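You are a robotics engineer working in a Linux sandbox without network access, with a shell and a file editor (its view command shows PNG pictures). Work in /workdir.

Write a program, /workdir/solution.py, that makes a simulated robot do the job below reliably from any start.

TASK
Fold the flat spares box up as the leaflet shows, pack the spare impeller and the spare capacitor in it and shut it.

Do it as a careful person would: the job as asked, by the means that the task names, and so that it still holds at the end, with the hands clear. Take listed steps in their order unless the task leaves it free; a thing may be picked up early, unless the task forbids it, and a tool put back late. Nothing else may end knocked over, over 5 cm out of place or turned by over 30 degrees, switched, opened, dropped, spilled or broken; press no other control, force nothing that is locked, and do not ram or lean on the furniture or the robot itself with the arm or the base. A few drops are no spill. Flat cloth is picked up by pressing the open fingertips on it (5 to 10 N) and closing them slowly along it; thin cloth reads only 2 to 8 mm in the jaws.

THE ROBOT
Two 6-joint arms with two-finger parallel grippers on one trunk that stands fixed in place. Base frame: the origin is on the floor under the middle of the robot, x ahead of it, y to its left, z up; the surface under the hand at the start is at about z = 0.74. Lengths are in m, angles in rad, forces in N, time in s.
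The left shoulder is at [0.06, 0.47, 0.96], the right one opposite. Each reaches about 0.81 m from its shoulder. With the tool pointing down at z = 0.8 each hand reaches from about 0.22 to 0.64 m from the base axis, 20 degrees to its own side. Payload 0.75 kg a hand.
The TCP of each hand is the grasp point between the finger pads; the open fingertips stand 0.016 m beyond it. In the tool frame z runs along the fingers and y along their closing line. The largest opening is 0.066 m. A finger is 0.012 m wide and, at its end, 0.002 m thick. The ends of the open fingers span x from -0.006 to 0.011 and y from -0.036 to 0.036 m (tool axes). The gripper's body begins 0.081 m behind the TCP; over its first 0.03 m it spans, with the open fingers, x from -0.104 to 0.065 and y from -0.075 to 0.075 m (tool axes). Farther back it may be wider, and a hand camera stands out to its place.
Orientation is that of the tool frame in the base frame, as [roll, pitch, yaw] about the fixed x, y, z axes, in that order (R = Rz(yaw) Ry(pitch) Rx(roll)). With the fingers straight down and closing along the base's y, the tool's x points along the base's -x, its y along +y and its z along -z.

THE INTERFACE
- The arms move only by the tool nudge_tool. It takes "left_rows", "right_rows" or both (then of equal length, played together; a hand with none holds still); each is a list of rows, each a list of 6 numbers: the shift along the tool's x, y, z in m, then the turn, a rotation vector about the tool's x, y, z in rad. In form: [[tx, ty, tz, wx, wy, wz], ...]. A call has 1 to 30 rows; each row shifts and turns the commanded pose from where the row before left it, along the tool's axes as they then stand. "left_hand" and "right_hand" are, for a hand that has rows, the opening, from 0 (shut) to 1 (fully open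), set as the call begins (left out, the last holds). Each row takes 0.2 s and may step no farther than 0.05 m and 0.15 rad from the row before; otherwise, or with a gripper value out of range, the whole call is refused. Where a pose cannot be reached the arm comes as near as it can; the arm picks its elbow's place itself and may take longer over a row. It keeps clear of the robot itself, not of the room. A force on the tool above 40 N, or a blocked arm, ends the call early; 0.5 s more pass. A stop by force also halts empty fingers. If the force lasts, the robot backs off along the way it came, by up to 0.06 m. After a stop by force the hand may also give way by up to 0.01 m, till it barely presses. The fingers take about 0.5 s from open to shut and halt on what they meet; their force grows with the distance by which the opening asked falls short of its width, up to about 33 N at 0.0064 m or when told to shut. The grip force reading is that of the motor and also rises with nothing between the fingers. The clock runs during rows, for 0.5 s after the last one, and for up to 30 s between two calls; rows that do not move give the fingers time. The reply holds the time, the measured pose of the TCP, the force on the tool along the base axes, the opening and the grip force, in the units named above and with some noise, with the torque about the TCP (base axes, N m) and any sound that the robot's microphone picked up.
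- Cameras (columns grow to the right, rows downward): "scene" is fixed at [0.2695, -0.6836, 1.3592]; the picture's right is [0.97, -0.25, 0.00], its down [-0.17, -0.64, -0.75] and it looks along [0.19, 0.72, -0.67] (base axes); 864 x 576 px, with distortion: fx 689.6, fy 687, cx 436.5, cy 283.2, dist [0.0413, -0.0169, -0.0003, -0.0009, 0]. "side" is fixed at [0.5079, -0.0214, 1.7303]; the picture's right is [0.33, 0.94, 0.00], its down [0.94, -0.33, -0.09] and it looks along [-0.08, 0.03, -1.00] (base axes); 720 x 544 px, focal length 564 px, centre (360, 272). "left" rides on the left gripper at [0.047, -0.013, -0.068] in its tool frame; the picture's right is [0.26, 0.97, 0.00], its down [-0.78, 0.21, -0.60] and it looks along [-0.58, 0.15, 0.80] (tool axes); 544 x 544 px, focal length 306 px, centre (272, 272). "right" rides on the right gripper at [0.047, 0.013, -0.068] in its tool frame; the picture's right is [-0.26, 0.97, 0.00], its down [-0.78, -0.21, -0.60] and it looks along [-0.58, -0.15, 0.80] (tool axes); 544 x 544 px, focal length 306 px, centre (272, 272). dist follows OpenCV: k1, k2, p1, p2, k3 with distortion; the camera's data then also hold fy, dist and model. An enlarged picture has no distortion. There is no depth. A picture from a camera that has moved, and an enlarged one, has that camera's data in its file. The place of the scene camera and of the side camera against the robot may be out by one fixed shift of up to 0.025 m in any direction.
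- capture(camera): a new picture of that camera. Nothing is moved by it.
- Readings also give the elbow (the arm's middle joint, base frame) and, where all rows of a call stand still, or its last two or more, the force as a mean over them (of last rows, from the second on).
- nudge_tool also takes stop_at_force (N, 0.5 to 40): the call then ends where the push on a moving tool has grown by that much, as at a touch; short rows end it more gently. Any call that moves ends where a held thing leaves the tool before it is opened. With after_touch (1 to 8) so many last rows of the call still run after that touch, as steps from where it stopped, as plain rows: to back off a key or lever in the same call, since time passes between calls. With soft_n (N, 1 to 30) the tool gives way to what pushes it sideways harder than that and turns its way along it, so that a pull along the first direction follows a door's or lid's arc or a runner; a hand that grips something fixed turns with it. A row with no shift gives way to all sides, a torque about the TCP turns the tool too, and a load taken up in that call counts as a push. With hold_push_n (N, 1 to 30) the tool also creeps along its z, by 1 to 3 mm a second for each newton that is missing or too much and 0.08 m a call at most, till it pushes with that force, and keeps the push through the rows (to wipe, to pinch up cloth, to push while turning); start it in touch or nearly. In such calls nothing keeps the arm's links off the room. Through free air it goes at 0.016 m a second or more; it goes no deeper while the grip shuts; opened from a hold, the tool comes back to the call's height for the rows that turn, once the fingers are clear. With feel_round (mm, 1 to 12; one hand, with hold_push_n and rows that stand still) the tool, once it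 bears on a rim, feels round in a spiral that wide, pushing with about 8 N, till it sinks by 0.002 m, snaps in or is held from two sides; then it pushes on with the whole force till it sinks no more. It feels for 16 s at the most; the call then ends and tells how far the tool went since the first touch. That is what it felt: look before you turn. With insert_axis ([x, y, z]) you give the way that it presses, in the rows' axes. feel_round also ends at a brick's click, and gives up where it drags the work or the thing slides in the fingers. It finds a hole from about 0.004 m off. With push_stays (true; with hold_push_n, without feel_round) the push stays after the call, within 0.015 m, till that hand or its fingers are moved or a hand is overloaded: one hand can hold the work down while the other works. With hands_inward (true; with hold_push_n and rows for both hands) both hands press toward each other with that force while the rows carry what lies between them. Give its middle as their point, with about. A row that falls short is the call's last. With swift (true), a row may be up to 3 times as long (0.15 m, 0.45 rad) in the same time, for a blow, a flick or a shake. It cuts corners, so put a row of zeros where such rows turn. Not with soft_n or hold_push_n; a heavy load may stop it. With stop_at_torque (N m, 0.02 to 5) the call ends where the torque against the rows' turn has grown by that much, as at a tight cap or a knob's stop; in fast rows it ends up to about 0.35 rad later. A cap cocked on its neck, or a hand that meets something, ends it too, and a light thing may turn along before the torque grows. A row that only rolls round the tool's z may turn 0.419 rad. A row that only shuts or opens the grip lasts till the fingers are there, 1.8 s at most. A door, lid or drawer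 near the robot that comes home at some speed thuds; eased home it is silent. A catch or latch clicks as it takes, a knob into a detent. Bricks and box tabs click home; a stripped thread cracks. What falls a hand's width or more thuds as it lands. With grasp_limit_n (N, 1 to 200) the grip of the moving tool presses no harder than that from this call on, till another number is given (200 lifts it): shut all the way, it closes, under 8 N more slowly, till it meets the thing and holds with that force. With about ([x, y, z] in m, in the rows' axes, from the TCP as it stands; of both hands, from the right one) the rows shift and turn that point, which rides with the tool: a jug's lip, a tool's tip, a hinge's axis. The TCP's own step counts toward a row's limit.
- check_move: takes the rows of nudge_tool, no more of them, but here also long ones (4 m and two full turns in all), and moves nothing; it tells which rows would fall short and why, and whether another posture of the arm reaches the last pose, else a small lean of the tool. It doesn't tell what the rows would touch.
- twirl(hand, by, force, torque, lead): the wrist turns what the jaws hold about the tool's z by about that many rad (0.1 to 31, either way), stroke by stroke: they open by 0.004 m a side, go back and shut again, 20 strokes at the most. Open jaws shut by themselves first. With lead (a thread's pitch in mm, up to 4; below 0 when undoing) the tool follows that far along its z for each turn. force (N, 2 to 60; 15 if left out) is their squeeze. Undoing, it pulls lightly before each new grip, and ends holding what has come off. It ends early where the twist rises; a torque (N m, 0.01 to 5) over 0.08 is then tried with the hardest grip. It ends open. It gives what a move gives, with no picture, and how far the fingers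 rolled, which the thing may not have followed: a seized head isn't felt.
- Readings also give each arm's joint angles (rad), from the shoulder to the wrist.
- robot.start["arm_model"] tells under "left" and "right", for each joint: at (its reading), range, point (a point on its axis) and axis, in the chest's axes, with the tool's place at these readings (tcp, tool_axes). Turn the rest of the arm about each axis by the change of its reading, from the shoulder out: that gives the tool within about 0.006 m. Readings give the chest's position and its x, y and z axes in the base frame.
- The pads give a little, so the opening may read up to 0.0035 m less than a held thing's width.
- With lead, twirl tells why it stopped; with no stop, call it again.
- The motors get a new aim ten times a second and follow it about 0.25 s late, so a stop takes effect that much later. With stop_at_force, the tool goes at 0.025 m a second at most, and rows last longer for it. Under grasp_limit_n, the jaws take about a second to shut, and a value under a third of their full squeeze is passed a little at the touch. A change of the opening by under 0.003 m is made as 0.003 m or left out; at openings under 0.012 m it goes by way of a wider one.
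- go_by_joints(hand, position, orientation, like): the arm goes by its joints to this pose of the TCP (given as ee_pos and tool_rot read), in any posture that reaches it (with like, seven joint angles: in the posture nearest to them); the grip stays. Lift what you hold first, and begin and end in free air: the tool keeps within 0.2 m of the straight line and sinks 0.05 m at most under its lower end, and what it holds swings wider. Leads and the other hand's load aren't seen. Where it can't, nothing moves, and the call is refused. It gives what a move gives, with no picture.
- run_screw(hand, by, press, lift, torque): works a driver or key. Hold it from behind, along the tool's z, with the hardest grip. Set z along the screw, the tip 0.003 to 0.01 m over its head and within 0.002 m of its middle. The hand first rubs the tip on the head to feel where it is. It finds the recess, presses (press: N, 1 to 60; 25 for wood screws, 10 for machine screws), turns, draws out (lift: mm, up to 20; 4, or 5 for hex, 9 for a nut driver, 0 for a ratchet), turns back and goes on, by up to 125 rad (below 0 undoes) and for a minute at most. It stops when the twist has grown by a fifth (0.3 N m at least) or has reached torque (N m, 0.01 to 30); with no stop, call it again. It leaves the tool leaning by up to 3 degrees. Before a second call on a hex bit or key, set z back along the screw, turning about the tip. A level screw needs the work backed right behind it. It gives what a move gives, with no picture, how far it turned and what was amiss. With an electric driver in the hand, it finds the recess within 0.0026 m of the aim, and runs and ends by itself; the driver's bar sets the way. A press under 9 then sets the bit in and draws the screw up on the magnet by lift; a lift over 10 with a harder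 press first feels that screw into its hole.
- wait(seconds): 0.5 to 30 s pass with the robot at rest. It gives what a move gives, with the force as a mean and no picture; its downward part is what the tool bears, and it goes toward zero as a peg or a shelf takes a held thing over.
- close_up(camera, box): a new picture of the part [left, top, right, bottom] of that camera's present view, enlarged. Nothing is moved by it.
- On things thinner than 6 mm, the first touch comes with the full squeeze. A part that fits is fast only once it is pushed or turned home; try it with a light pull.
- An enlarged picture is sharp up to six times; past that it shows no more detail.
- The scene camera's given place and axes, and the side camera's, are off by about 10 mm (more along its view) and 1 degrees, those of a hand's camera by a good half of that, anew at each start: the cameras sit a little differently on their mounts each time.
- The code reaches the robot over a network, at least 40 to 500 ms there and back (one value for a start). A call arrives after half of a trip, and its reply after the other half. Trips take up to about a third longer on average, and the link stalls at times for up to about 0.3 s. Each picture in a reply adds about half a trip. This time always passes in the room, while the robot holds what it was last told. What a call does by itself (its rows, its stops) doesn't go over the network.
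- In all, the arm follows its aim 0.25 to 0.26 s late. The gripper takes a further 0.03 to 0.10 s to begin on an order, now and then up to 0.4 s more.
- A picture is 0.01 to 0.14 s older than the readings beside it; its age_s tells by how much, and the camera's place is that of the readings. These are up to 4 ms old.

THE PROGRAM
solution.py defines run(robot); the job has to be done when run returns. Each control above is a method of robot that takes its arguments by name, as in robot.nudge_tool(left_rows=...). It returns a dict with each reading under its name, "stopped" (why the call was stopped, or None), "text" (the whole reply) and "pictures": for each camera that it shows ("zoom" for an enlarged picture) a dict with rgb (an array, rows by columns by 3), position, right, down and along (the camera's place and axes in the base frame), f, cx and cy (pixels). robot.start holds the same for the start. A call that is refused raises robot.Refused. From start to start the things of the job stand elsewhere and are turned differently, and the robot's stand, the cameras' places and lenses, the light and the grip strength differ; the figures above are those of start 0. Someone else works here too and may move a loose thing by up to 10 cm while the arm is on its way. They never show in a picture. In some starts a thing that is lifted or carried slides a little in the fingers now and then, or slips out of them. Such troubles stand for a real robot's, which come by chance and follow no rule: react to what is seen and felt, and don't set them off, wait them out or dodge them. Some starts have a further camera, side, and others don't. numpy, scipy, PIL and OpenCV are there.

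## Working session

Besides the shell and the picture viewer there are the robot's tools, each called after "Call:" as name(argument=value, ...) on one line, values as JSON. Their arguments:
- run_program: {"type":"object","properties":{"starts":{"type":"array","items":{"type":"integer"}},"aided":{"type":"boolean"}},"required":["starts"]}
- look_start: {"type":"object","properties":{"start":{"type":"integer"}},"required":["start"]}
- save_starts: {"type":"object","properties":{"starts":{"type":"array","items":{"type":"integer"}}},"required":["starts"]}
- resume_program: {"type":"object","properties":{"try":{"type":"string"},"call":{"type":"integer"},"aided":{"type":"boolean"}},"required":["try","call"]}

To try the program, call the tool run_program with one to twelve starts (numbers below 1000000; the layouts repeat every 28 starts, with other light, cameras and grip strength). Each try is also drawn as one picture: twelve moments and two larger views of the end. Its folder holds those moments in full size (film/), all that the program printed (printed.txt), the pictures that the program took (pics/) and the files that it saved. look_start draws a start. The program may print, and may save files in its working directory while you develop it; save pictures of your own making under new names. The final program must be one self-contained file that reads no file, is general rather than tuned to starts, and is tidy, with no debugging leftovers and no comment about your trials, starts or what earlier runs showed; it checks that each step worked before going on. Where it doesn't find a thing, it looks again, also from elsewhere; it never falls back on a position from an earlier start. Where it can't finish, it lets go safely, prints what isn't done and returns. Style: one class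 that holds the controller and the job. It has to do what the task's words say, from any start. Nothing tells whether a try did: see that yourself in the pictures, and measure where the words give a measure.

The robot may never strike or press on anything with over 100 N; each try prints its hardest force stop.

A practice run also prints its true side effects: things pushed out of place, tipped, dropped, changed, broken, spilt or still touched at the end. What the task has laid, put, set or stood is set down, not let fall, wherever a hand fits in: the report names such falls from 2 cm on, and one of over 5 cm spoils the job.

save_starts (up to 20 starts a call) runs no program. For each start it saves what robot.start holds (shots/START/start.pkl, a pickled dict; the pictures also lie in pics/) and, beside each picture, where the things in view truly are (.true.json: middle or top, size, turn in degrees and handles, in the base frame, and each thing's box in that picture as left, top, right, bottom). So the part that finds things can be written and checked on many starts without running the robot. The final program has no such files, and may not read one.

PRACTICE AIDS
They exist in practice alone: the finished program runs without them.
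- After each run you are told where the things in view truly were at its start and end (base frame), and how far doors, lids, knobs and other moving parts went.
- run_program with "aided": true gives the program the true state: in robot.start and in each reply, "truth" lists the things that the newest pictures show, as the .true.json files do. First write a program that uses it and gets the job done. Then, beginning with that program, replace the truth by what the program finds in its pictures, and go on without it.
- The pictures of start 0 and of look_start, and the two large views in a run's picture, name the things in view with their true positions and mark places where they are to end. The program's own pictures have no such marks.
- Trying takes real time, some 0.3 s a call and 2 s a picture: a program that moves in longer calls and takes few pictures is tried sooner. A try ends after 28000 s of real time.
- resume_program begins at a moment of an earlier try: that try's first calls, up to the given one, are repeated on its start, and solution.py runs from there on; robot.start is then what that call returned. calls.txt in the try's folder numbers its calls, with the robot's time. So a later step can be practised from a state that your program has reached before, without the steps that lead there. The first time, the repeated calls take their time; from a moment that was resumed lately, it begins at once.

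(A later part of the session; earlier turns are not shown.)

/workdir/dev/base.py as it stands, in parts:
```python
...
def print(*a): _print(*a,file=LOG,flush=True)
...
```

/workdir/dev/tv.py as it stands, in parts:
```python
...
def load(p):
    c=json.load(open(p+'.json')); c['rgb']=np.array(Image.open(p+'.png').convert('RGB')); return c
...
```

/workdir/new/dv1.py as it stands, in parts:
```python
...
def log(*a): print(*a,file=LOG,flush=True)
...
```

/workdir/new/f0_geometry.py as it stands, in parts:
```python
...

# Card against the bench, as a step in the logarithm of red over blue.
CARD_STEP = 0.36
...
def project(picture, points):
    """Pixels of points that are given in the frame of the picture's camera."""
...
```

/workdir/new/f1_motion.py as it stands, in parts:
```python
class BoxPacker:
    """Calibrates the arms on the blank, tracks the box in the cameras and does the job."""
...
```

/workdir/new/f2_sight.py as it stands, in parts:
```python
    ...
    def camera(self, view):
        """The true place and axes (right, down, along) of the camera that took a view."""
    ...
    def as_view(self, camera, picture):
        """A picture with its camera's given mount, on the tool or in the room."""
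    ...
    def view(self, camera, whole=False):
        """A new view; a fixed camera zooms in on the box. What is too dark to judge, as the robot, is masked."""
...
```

View /workdir/tmp/m.png

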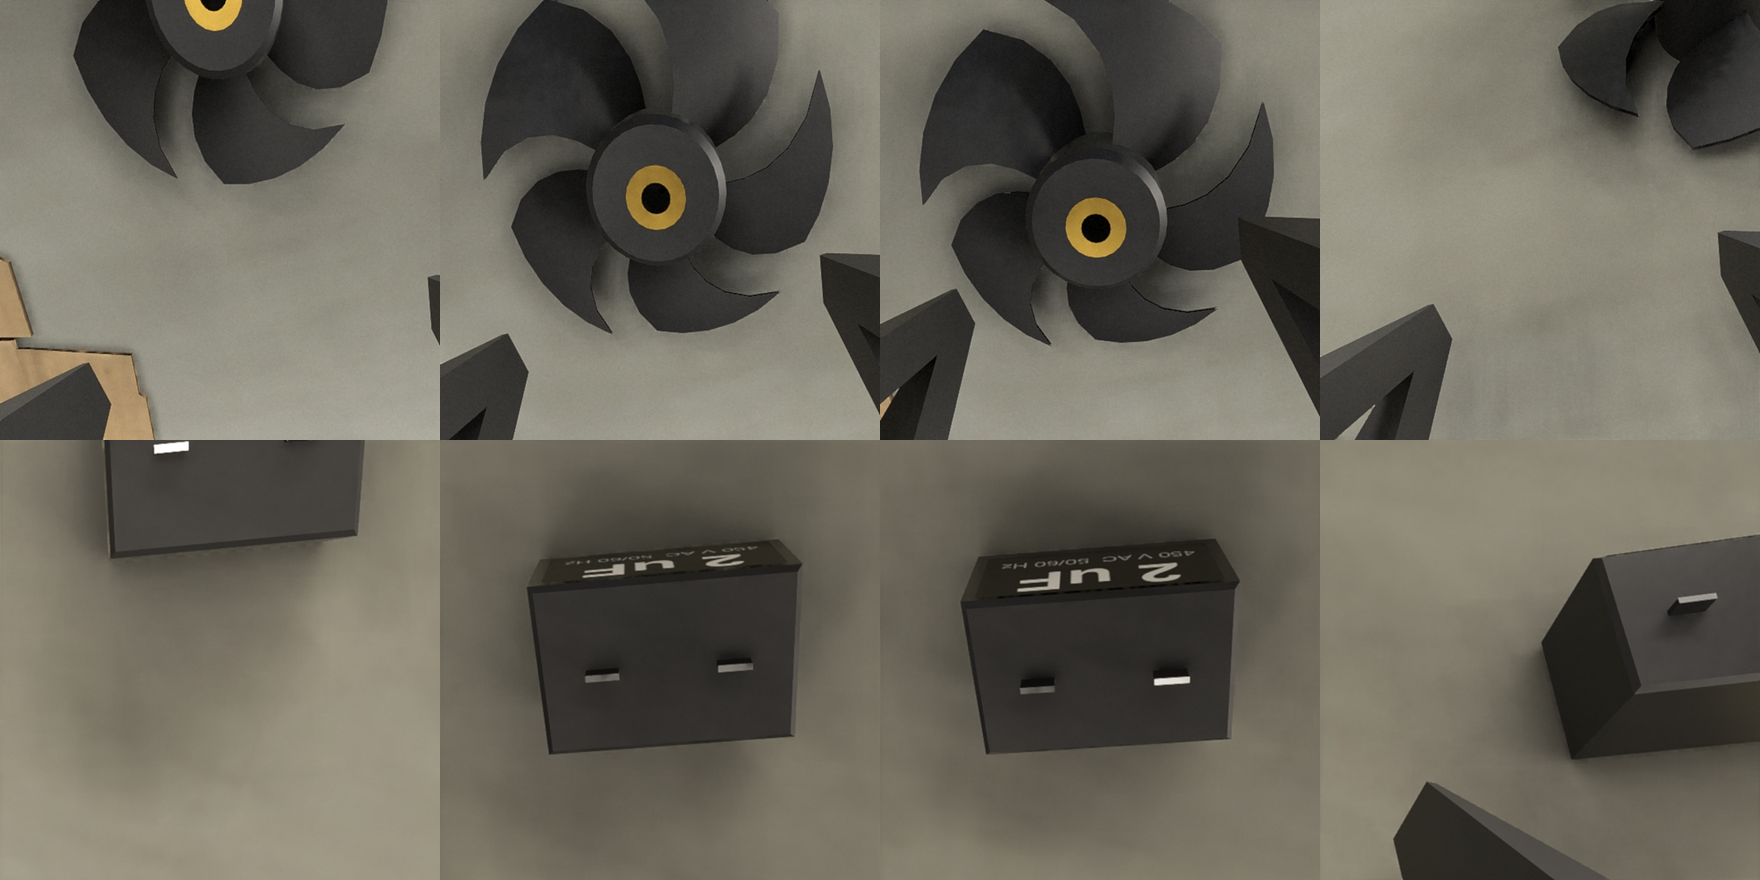

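```bash
cd /workdir; python - <<'E'
import pickle,numpy as np
from PIL import Image
V,rig,table=pickle.load(open('runs/066_start5/views.pkl','rb'))
a=Image.fromarray(V[6]['rgb']); a.save('tmp/a.png'); print(V[6]['rgb'].shape, V[7]['rgb'].shape)
g=lambda im:Image.fromarray((255*(np.asarray(im)/255.)**.55).astype('u1'))
import glob
b=g(a.crop((260,60,500,300)).resize((720,720),Image.BICUBIC))
M=Image.new('RGB',(1440,720)); M.paste(b,(0,0)); M.paste(g(Image.fromarray(V[5]['rgb']).resize((720,720))),(720,0)); M.save('tmp/m.png')
E
ls runs/066_start5/film | head -20
```

```text
(544, 544, 3) (544, 544, 3)
00_0s.png
01_13s.png
02_19s.png
03_33s.png
04_47s.png
05_57s.png
06_62s.png
07_77s.png
08_91s.png
09_107s.png
10_115s.png
11_125s.png
```

View /workdir/tmp/m.png

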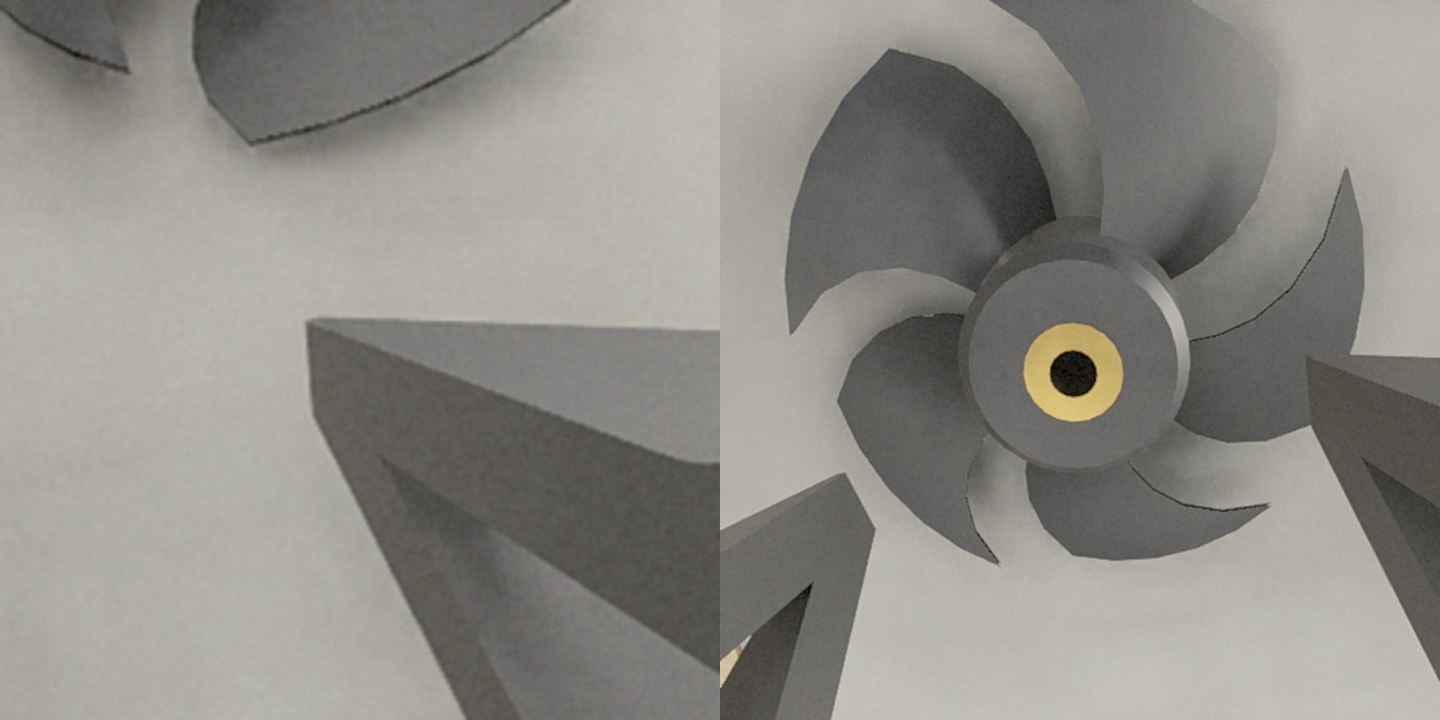

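```bash
cd /workdir/new; python - <<'E'
s=open('f0_geometry.py').read()
s=s.replace('''# Card against the bench''','''# The spares: the heights between which they fill their footprint, the limits of its area and their radius.
SPARES = {'capacitor': ((1., 17.), (380, 1500), 24.), 'impeller': ((10., 14.), (3800, 7200), 52.)}
# The part of the bench that is searched for them: least and greatest x and y.
BENCH = np.array([[200, -680], [840, 680]])

# Card against the bench''')
open('f0_geometry.py','w').write(s)
E
cat > f6_spares.py <<'E'

    # ------------------------------------------------------------------ the spares

    def bench_map(self, view, image, height):
        """An image of a view laid on a level plane over the bench, one pixel to the mm, rows along x."""
        place, axes = self.camera(view)
        points = np.stack(np.meshgrid(*map(np.arange, *BENCH), [self.table + height], indexing='ij'), -1)[:, :, 0]
        return cv2.remap(image, project(view, (points - place) @ axes).astype('f4'), None, cv2.INTER_LINEAR)

    def spot(self, view, spare):
        """The place on the bench and the heading of a spare, a dark thing of its size standing free; or None."""
        heights, (least, most), radius = SPARES[spare]
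        rgb = cv2.GaussianBlur(view['rgb'].astype('f4'), (0, 0), .8)
        maps = [self.bench_map(view, rgb, height) for height in heights]
        lights = [colours.max(2) for colours in maps]
        around = cv2.morphologyEx(cv2.blur(lights[0], (5, 5)), cv2.MORPH_CLOSE, np.ones((121, 121), 'u1'))
        dark = [cv2.morphologyEx((light < .6 * around).astype('u1'), cv2.MORPH_CLOSE, np.ones((5, 5), 'u1')) for light in lights]
        dark = cv2.morphologyEx(dark[0] & dark[1], cv2.MORPH_OPEN, np.ones((5, 5), 'u1'))
        for contour in cv2.findContours(dark, cv2.RETR_LIST, cv2.CHAIN_APPROX_NONE)[0]:
            middle, reach = cv2.minEnclosingCircle(contour)
            if not (least < cv2.contourArea(contour) < most and .55 * radius < reach < radius + 7):
                continue
            blob = cv2.drawContours(0 * dark, [contour], 0, 1, -1)
            whole = cv2.connectedComponents((lights[0] < .6 * around).astype('u1') | blob)[1]
            whole = whole == whole[blob > 0][0]
            ring = (cv2.dilate(whole.astype('u1'), np.ones((9, 9), 'u1')) > 0) & ~whole
            (red, _, blue), (red_by, _, blue_by) = np.median(maps[0][blob > 0], 0) + 8, np.median(maps[0][ring], 0) + 8
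            if (whole.sum() > 1.6 * blob.sum() + 1200 or np.log(red * blue_by / blue / red_by) > .12
                    or np.percentile(lights[0][ring], 2) < .5 * np.median(around[blob > 0])):
                continue
            if spare == 'capacitor':
                middle, size, angle = cv2.minAreaRect(contour)
                heading = 90 * (size[0] < size[1]) - angle
            else:
                offsets = (np.argwhere(blob) - middle[::-1]) @ (1, 1j)
                offsets = offsets[np.abs(np.abs(offsets) - 26) < 6]
                heading = np.degrees(np.angle(np.exp(5j * np.angle(offsets)).sum())) / 5
            return np.r_[BENCH[0] + middle[::-1], self.table], heading
        return None
E
cat > ../tmp/spot.py <<'E'
import glob,json,pickle,time,numpy as np,sys
src=''.join(open(f).read() for f in sorted(glob.glob('/workdir/new/f[0-8]_*.py'))); exec(src)
class R: pass
for n in range(20):
    r=R(); r.start=pickle.load(open(f'/workdir/shots/{n}/start.pkl','rb')); s=BoxPacker(r); d={}
    for g in glob.glob(f'/workdir/shots/{n}/pics/*.true.json'):
        for t in json.load(open(g))['things']: d.setdefault(t['name'],t)
    out=[]
    for sp in SPARES:
        T=d['spare '+sp]
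        for c in r.start['pictures']:
            v=s.as_view(c,r.start['pictures'][c]); t0=time.time(); f=s.spot(v,sp); dt=time.time()-t0
            seen=any(t['name']=='spare '+sp for t in json.load(open(f'/workdir/shots/{n}/pics/000_{c}.true.json'))['things'])
            if f: out.append(f"{c[:2]}:{np.linalg.norm(f[0][:2]-np.array(T['centre'][:2])*1000):.0f}/{(f[1]-T['yaw']+(90 if sp=='capacitor' else 0))%(180 if sp=='capacitor' else 72):.0f}")
            elif seen: out.append(c[:2]+':-')
        out.append('|')
    print(n,*out,round(dt,2))
V,rig,table=pickle.load(open('/workdir/runs/066_start5/views.pkl','rb')); s.rig,s.table=rig,table
for v in V[::2]: print(v['camera'],[(sp,np.round(f[0][:2],1),round(f[1])) for sp in SPARES for f in [s.spot(v,sp)] if f])
E
python ../tmp/spot.py
```

```text
0 sc:539/129 ri:- le:- si:10/3 | sc:- ri:- le:- si:12/37 | 0.18
1 sc:17/179 ri:- le:19/179 si:11/1 | sc:- ri:- le:- si:- | 0.19
2 sc:21/0 ri:- le:- si:- | sc:20/41 ri:3/13 le:- si:- | 0.25
3 sc:408/138 ri:- le:32/2 si:10/1 | sc:21/60 ri:- le:- si:- | 0.24
4 sc:33/3 ri:- le:22/0 si:2/180 | sc:33/39 ri:- le:- si:1/11 | 0.24
5 sc:40/1 ri:- le:22/178 si:14/1 | sc:47/6 ri:29/8 le:- si:- | 0.19
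6 sc:4/0 ri:- le:20/179 si:22/179 | sc:- ri:- le:- si:- | 0.23
7 sc:20/2 ri:- le:- si:- | sc:58/27 ri:- le:- si:- | 0.25
8 sc:37/178 ri:- le:540/178 si:19/178 | sc:47/57 ri:17/59 le:- si:10/64 | 0.2
9 sc:64/1 ri:- le:- si:12/1 | sc:- ri:- le:- si:- | 0.18
10 sc:960/23 ri:- le:26/177 si:907/157 | sc:40/35 ri:18/65 le:- si:27/38 | 0.21
11 sc:226/157 ri:- le:13/1 si:341/94 | sc:- ri:- le:- si:13/27 | 0.17
12 sc:19/1 ri:- le:- si:4/179 | sc:28/23 ri:- le:- si:- | 0.19
13 sc:- ri:917/96 le:- si:8/179 | sc:19/65 ri:20/14 le:- si:- | 0.22
14 sc:12/2 ri:- le:- si:14/2 | sc:15/64 ri:22/6 le:- si:15/40 | 0.19
15 sc:- ri:285/136 le:16/3 si:15/1 | sc:19/48 ri:- le:- si:- | 0.21
16 sc:15/1 ri:- le:- si:14/1 | sc:3/6 ri:18/3 le:- si:- | 0.25
17 sc:438/162 ri:- le:396/117 si:408/68 | sc:13/7 ri:47/51 le:- si:17/9 | 0.21
18 sc:752/140 ri:- le:- si:19/0 | sc:10/18 ri:- le:- si:- | 0.25
19 sc:811/81 ri:- le:628/164 si:26/1 | sc:- ri:- le:- si:20/2 | 0.21
right []
right []
right []
right []
left []
left [('capacitor', array([413.6, 457.2]), 22)]
left [('capacitor', array([413.9, 457.8]), 22)]
left []
```

```bash
cd /workdir; cat > tmp/spot2.py <<'E'
import glob,json,pickle,time,numpy as np,sys
from PIL import Image
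src=''.join(open(f).read() for f in sorted(glob.glob('/workdir/new/f[0-8]_*.py'))); exec(src)
class R: pass
tiles=[]
def show(s,v):
    rgb=cv2.GaussianBlur(v['rgb'].astype('f4'),(0,0),.8); m=s.bench_map(v,rgb,10.); l=m.max(2)
    around=cv2.morphologyEx(cv2.blur(l,(5,5)),cv2.MORPH_CLOSE,np.ones((121,121),'u1'))
    o=m.astype('u1').copy(); cv2.drawContours(o,cv2.findContours((l<.6*around).astype('u1'),cv2.RETR_LIST,cv2.CHAIN_APPROX_NONE)[0],-1,(255,0,0),1)
    for sp in SPARES:
        f=s.spot(v,sp)
        if f: cv2.circle(o,tuple(int(k) for k in (f[0][:2]-BENCH[0])[::-1]),int(SPARES[sp][2]+15),(0,255,0),3)
    tiles.append(Image.fromarray(o).resize((850,400)))
for n,c in ((0,'scene'),(10,'side'),(17,'left'),(1,'side'),(2,'left')):
    r=R(); r.start=pickle.load(open(f'/workdir/shots/{n}/start.pkl','rb')); s=BoxPacker(r); show(s,s.as_view(c,r.start['pictures'][c]))
V,rig,table=pickle.load(open('/workdir/runs/066_start5/views.pkl','rb')); s.rig,s.table=rig,table
show(s,V[2])
M=Image.new('RGB',(1700,1200))
for k,t in enumerate(tiles): M.paste(t,(k%2*850,k//2*400))
M.save('tmp/m.png')
E
python tmp/spot2.py
```

```text
(no output)
```

View /workdir/tmp/m.png

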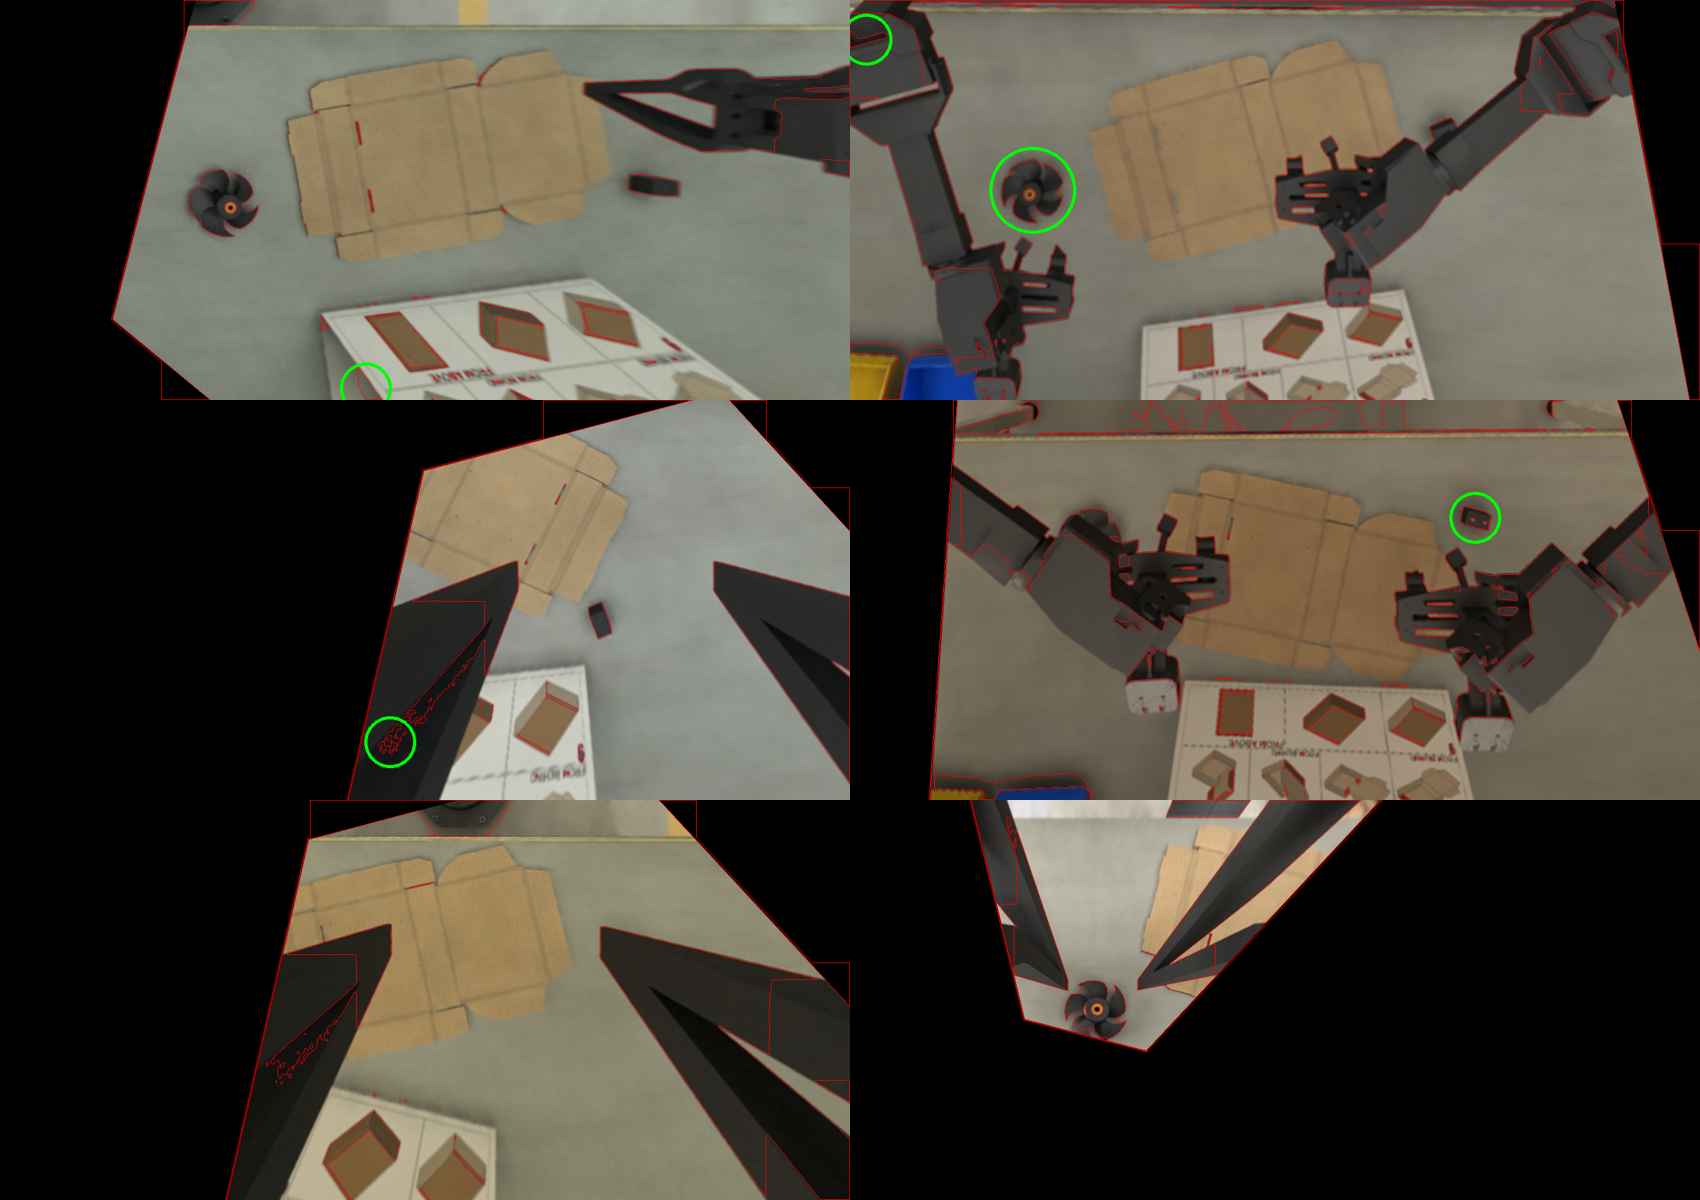

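```bash
cd /workdir/new; python - <<'E'
s=open('f6_spares.py').read()
a=s.index("        around = cv2.morph"); b=s.index("            if spare == 'capacitor':")
s=s[:a]+'''        seen = np.r_[lights[0][lights[0] > 0], 1.]
        level = np.median(seen[seen > .55 * np.percentile(seen, 90)])
        around = cv2.morphologyEx(cv2.blur(lights[0], (5, 5)), cv2.MORPH_CLOSE, np.ones((121, 121), 'u1'))
        dark = [cv2.morphologyEx((light < .6 * np.clip(around, .8 * level, 1.2 * level)).astype('u1'),
                                 cv2.MORPH_CLOSE, np.ones((5, 5), 'u1')) for light in lights]
        labels = cv2.connectedComponents(cv2.morphologyEx(dark[0], cv2.MORPH_OPEN, np.ones((4, 4), 'u1'), anchor=(1, 1)))[1]
        solid = cv2.morphologyEx(dark[0] & dark[1], cv2.MORPH_OPEN, np.ones((3, 3), 'u1'))
        for contour in cv2.findContours(solid, cv2.RETR_LIST, cv2.CHAIN_APPROX_NONE)[0]:
            middle, reach = cv2.minEnclosingCircle(contour)
            if not (least < cv2.contourArea(contour) < most and .55 * radius < reach < radius + 9):
                continue
            blob = cv2.drawContours(0 * solid, [contour], 0, 1, -1) > 0
            whole = labels == np.median(labels[blob])
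            if whole.sum() > 1.6 * blob.sum() + 1200:
                continue
            ring = (cv2.dilate(whole.astype('u1'), np.ones((13, 13), 'u1')) > 0) & ~whole
            (red, _, blue), (red_by, _, blue_by) = np.median(maps[0][blob], 0) + 8, np.median(maps[0][ring], 0) + 8
            if np.log(red * blue_by / blue / red_by) > .12 or np.median(lights[0][blob]) > .62 * np.median(lights[0][ring]):
                continue
'''+s[b:]
s=s.replace("np.ones((4, 4), 'u1'), anchor=(1, 1)","np.ones((5, 5), 'u1')")
open('f6_spares.py','w').write(s)
s=open('f0_geometry.py').read()
s=s.replace("(3800, 7200)","(3200, 7600)")
open('f0_geometry.py','w').write(s)
E
python ../tmp/spot.py
```

```text
0 sc:34/3 ri:- le:- si:- | sc:- ri:- le:- si:12/37 | 0.18
1 sc:17/179 ri:- le:19/179 si:11/1 | sc:- ri:21/8 le:- si:691/72 | 0.18
2 sc:758/58 ri:- le:- si:- | sc:21/41 ri:3/13 le:- si:- | 0.29
3 sc:- ri:- le:32/2 si:10/1 | sc:20/59 ri:- le:- si:- | 0.26
4 sc:33/3 ri:- le:22/0 si:2/180 | sc:33/38 ri:- le:- si:1/11 | 0.22
5 sc:40/1 ri:- le:22/178 si:14/1 | sc:49/13 ri:29/8 le:- si:393/63 | 0.21
6 sc:4/0 ri:- le:20/179 si:22/179 | sc:10/34 ri:- le:- si:13/31 | 0.23
7 sc:20/1 ri:- le:- si:- | sc:58/27 ri:- le:- si:- | 0.6
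8 sc:37/178 ri:- le:15/176 si:19/178 | sc:47/26 ri:17/8 le:- si:10/50 | 0.19
9 sc:64/1 ri:- le:- si:12/1 | sc:26/72 ri:- le:- si:- | 0.19
10 sc:960/23 ri:- le:26/177 si:- | sc:371/35 ri:18/65 le:- si:27/5 | 0.21
11 sc:43/1 ri:- le:13/1 si:- | sc:27/16 ri:- le:- si:600/29 | 0.26
12 sc:19/1 ri:- le:- si:4/179 | sc:28/23 ri:- le:- si:- | 0.21
13 sc:- ri:- le:- si:8/179 | sc:19/49 ri:20/13 le:- si:- | 0.94
14 sc:12/178 ri:- le:- si:14/2 | sc:16/46 ri:21/7 le:- si:15/40 | 0.31
15 sc:- ri:- le:16/3 si:15/1 | sc:19/70 ri:- le:- si:- | 0.89
16 sc:15/1 ri:- le:- si:14/1 | sc:2/8 ri:18/4 le:- si:- | 0.27
17 sc:- ri:- le:20/4 si:401/32 | sc:13/7 ri:48/44 le:- si:786/54 | 0.18
18 sc:753/140 ri:- le:- si:- | sc:10/18 ri:- le:- si:- | 0.6
19 sc:- ri:- le:7/178 si:26/1 | sc:38/24 ri:- le:- si:20/2 | 0.21
right []
right []
right []
right []
left []
left [('capacitor', array([413.6, 457.2]), 22)]
left [('capacitor', array([413.9, 457.8]), 22)]
left []
```

```bash
cd /workdir; sed -i "s/((0,'scene'),(10,'side'),(17,'left'),(1,'side'),(2,'left'))/((1,'side'),(2,'scene'),(10,'scene'),(17,'side'),(0,'side'))/; s/(l<.6\*around)/(l<.6*np.clip(around,.8*lv,1.2*lv))/; s/    o=m.astype/    seen=l[l>0]; lv=np.median(seen[seen>.55*np.percentile(seen,90)]); print(lv)\n    o=m.astype/" tmp/spot2.py; cat >> tmp/spot2.py <<'E'
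src2=src.replace("            if not (least <","            if cv2.contourArea(contour)>1500: print(middle,reach,cv2.contourArea(contour))\n            if not (least <").replace("            if whole.sum()","            print('whole',whole.sum(),blob.sum())\n            if whole.sum()"); exec(src2)
s=BoxPacker(r); s.rig,s.table=rig,table; s.spot(V[2],'impeller'); 
r.start=pickle.load(open(f'/workdir/shots/0/start.pkl','rb')); s=BoxPacker(r); s.spot(s.as_view('scene',r.start['pictures']['scene']),'impeller')
E
python tmp/spot2.py
```

```text
116.95244
154.55154
139.80713
149.63626
140.61166
179.50198
(572.5, 13.5) 67.8565673828125 3210.0
(679.5, 319.5) 750.8666381835938 763440.0
(811.78369140625, 508.1551208496094) 50.0048713684082 1896.5
(1041.0, 297.5) 38.74606704711914 2006.5
(354.5362548828125, 324.83837890625) 54.829627990722656 7647.5
(1067.0, 175.0) 80.3244400024414 4279.5
(1151.6883544921875, 193.5) 225.41165161132812 45058.5
(201.5, 319.5) 377.73345947265625 160587.5
```

View /workdir/tmp/m.png

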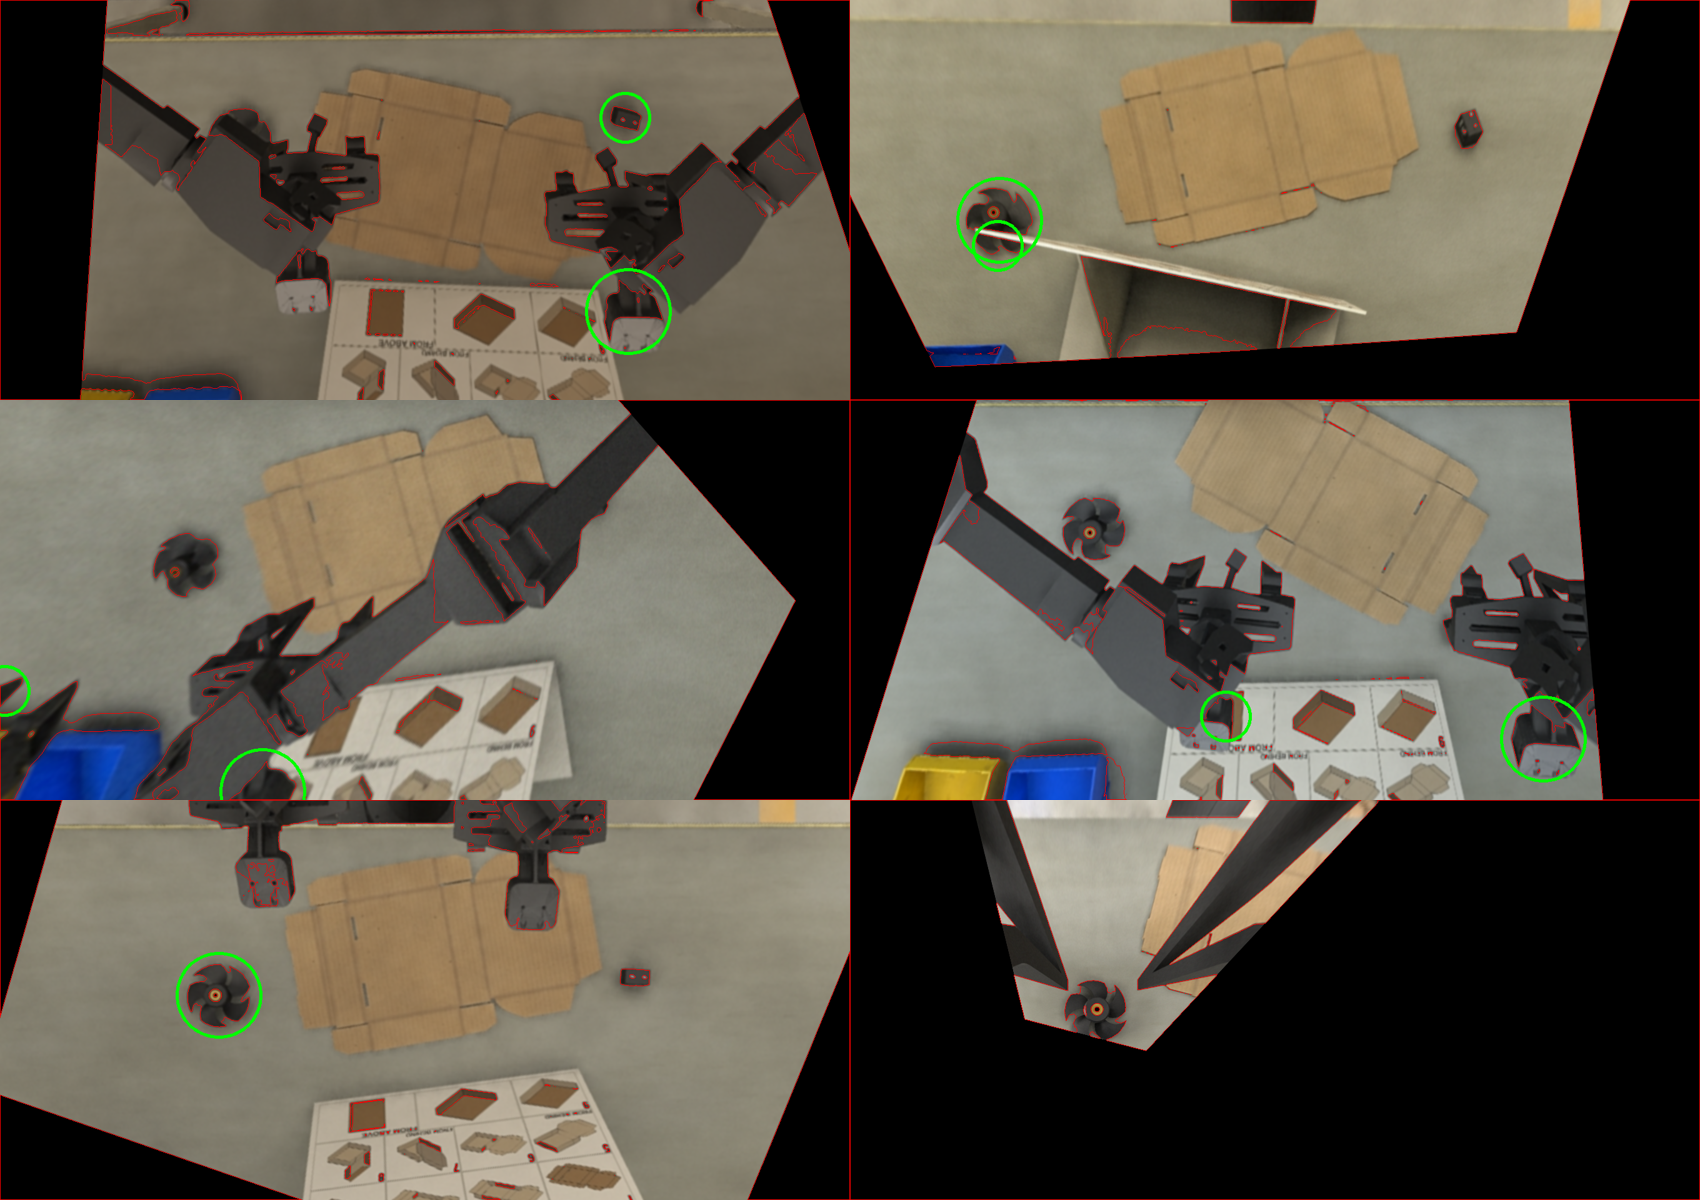

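```bash
cd /workdir; cat > tmp/spot3.py <<'E'
import glob,json,pickle,numpy as np,cv2
from PIL import Image
tiles=[]
for n in range(20):
    st=pickle.load(open(f'/workdir/shots/{n}/start.pkl','rb')); out=[]
    for c in ('left','right','side'):
        for t in json.load(open(f'/workdir/shots/{n}/pics/000_{c}.true.json'))['things']:
            if t['name'].startswith('spare'):
                l,u,r,b=t['box']; im=st['pictures'][c]['rgb'].astype('f4'); w=max(r-l,b-u)
                if l<w or u<w or r>im.shape[1]-w or b>im.shape[0]-w: continue
                P=im[u-w//2:b+w//2,l-w//2:r+w//2]; bg=np.median(np.vstack([P[0],P[-1],P[:,0],P[:,-1]]),0)
                k=.25 if 'cap' in t['name'] else .22
                Q=im[int(u+k*(b-u)):int(b-k*(b-u))+1,int(l+k*(r-l)):int(r-k*(r-l))+1].reshape(-1,3)
                if bg.max()<90: continue
                q=Q[Q.max(1)<.85*bg.max()]
                out.append(f"{c[0]}{t['name'][6]} {np.percentile(q.max(1),50)/bg.max():.2f}/{np.percentile(q.max(1),85)/bg.max():.2f} w{np.median(np.log((q[:,0]+8)/(q[:,2]+8)))-np.log((bg[0]+8)/(bg[2]+8)):.2f}")
    print(n,*out,sep=' | ')
E
python tmp/spot3.py
```

```text
Traceback (most recent call last):
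  File "/workdir/tmp/spot3.py", line 9, in <module>
    l,u,r,b=t['box']; im=st['pictures'][c]['rgb'].astype('f4'); w=max(r-l,b-u)
            ~^^^^^^^
KeyError: 'box'
```

```bash
cd /workdir; sed -i "s/startswith('spare'):/startswith('spare') and 'box' in t:/" tmp/spot3.py; python tmp/spot3.py
```

```text
0 | lc 0.27/0.40 w-0.11 | ri 0.35/0.43 w-0.07 | si 0.40/0.49 w-0.06 | sc 0.50/0.51 w-0.07
1 | lc 0.46/0.50 w-0.07 | ri 0.41/0.47 w-0.06 | si 0.22/0.41 w-0.04 | sc 0.46/0.47 w-0.07
2 | ri 0.38/0.48 w-0.05 | si 0.37/0.47 w-0.05 | sc 0.57/0.62 w-0.02
3 | lc 0.34/0.37 w-0.06 | ri 0.38/0.48 w-0.06 | si 0.38/0.45 w-0.08 | sc 0.43/0.44 w-0.08
4 | lc 0.37/0.40 w-0.08 | si 0.37/0.45 w-0.07 | sc 0.37/0.39 w-0.06
5 | lc 0.36/0.38 w-0.09 | ri 0.35/0.51 w-0.05 | si 0.46/0.65 w-0.06 | sc 0.43/0.45 w-0.07
6 | lc 0.41/0.47 w-0.07 | ri 0.29/0.42 w-0.04 | si 0.57/0.73 w-0.06 | sc 0.43/0.45 w-0.08
7 | lc 0.37/0.38 w-0.08 | ri 0.38/0.47 w-0.05 | sc 0.43/0.44 w-0.05
8 | lc 0.44/0.46 w-0.08 | ri 0.41/0.51 w-0.05 | sc 0.46/0.48 w-0.09
9 | ri 0.38/0.46 w-0.07 | si 0.45/0.57 w-0.07 | sc 0.47/0.49 w-0.07
10 | lc 0.44/0.46 w-0.08 | si 0.37/0.46 w-0.07 | sc 0.44/0.52 w-0.06
11 | lc 0.40/0.43 w-0.09 | ri 0.27/0.31 w0.03 | si 0.43/0.57 w-0.06
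12 | ri 0.40/0.46 w-0.06 | si 0.45/0.62 w-0.07 | sc 0.45/0.48 w-0.08
13 | lc 0.34/0.38 w-0.07 | sc 0.41/0.43 w-0.07
14 | ri 0.32/0.44 w-0.07 | si 0.40/0.54 w-0.07 | sc 0.49/0.50 w-0.07
15 | lc 0.30/0.35 w-0.05 | ri 0.40/0.45 w-0.13 | sc 0.37/0.39 w-0.07
16 | ri 0.38/0.47 w-0.07 | sc 0.44/0.46 w-0.08
17 | lc 0.38/0.39 w-0.09 | si 0.40/0.49 w-0.06 | sc 0.41/0.71 w-0.06
18 | ri 0.37/0.45 w-0.06 | si 0.33/0.45 w-0.06 | sc 0.52/0.54 w-0.08
19 | ri 0.32/0.57 w-0.02 | si 0.40/0.47 w-0.06 | sc 0.39/0.41 w-0.12
```

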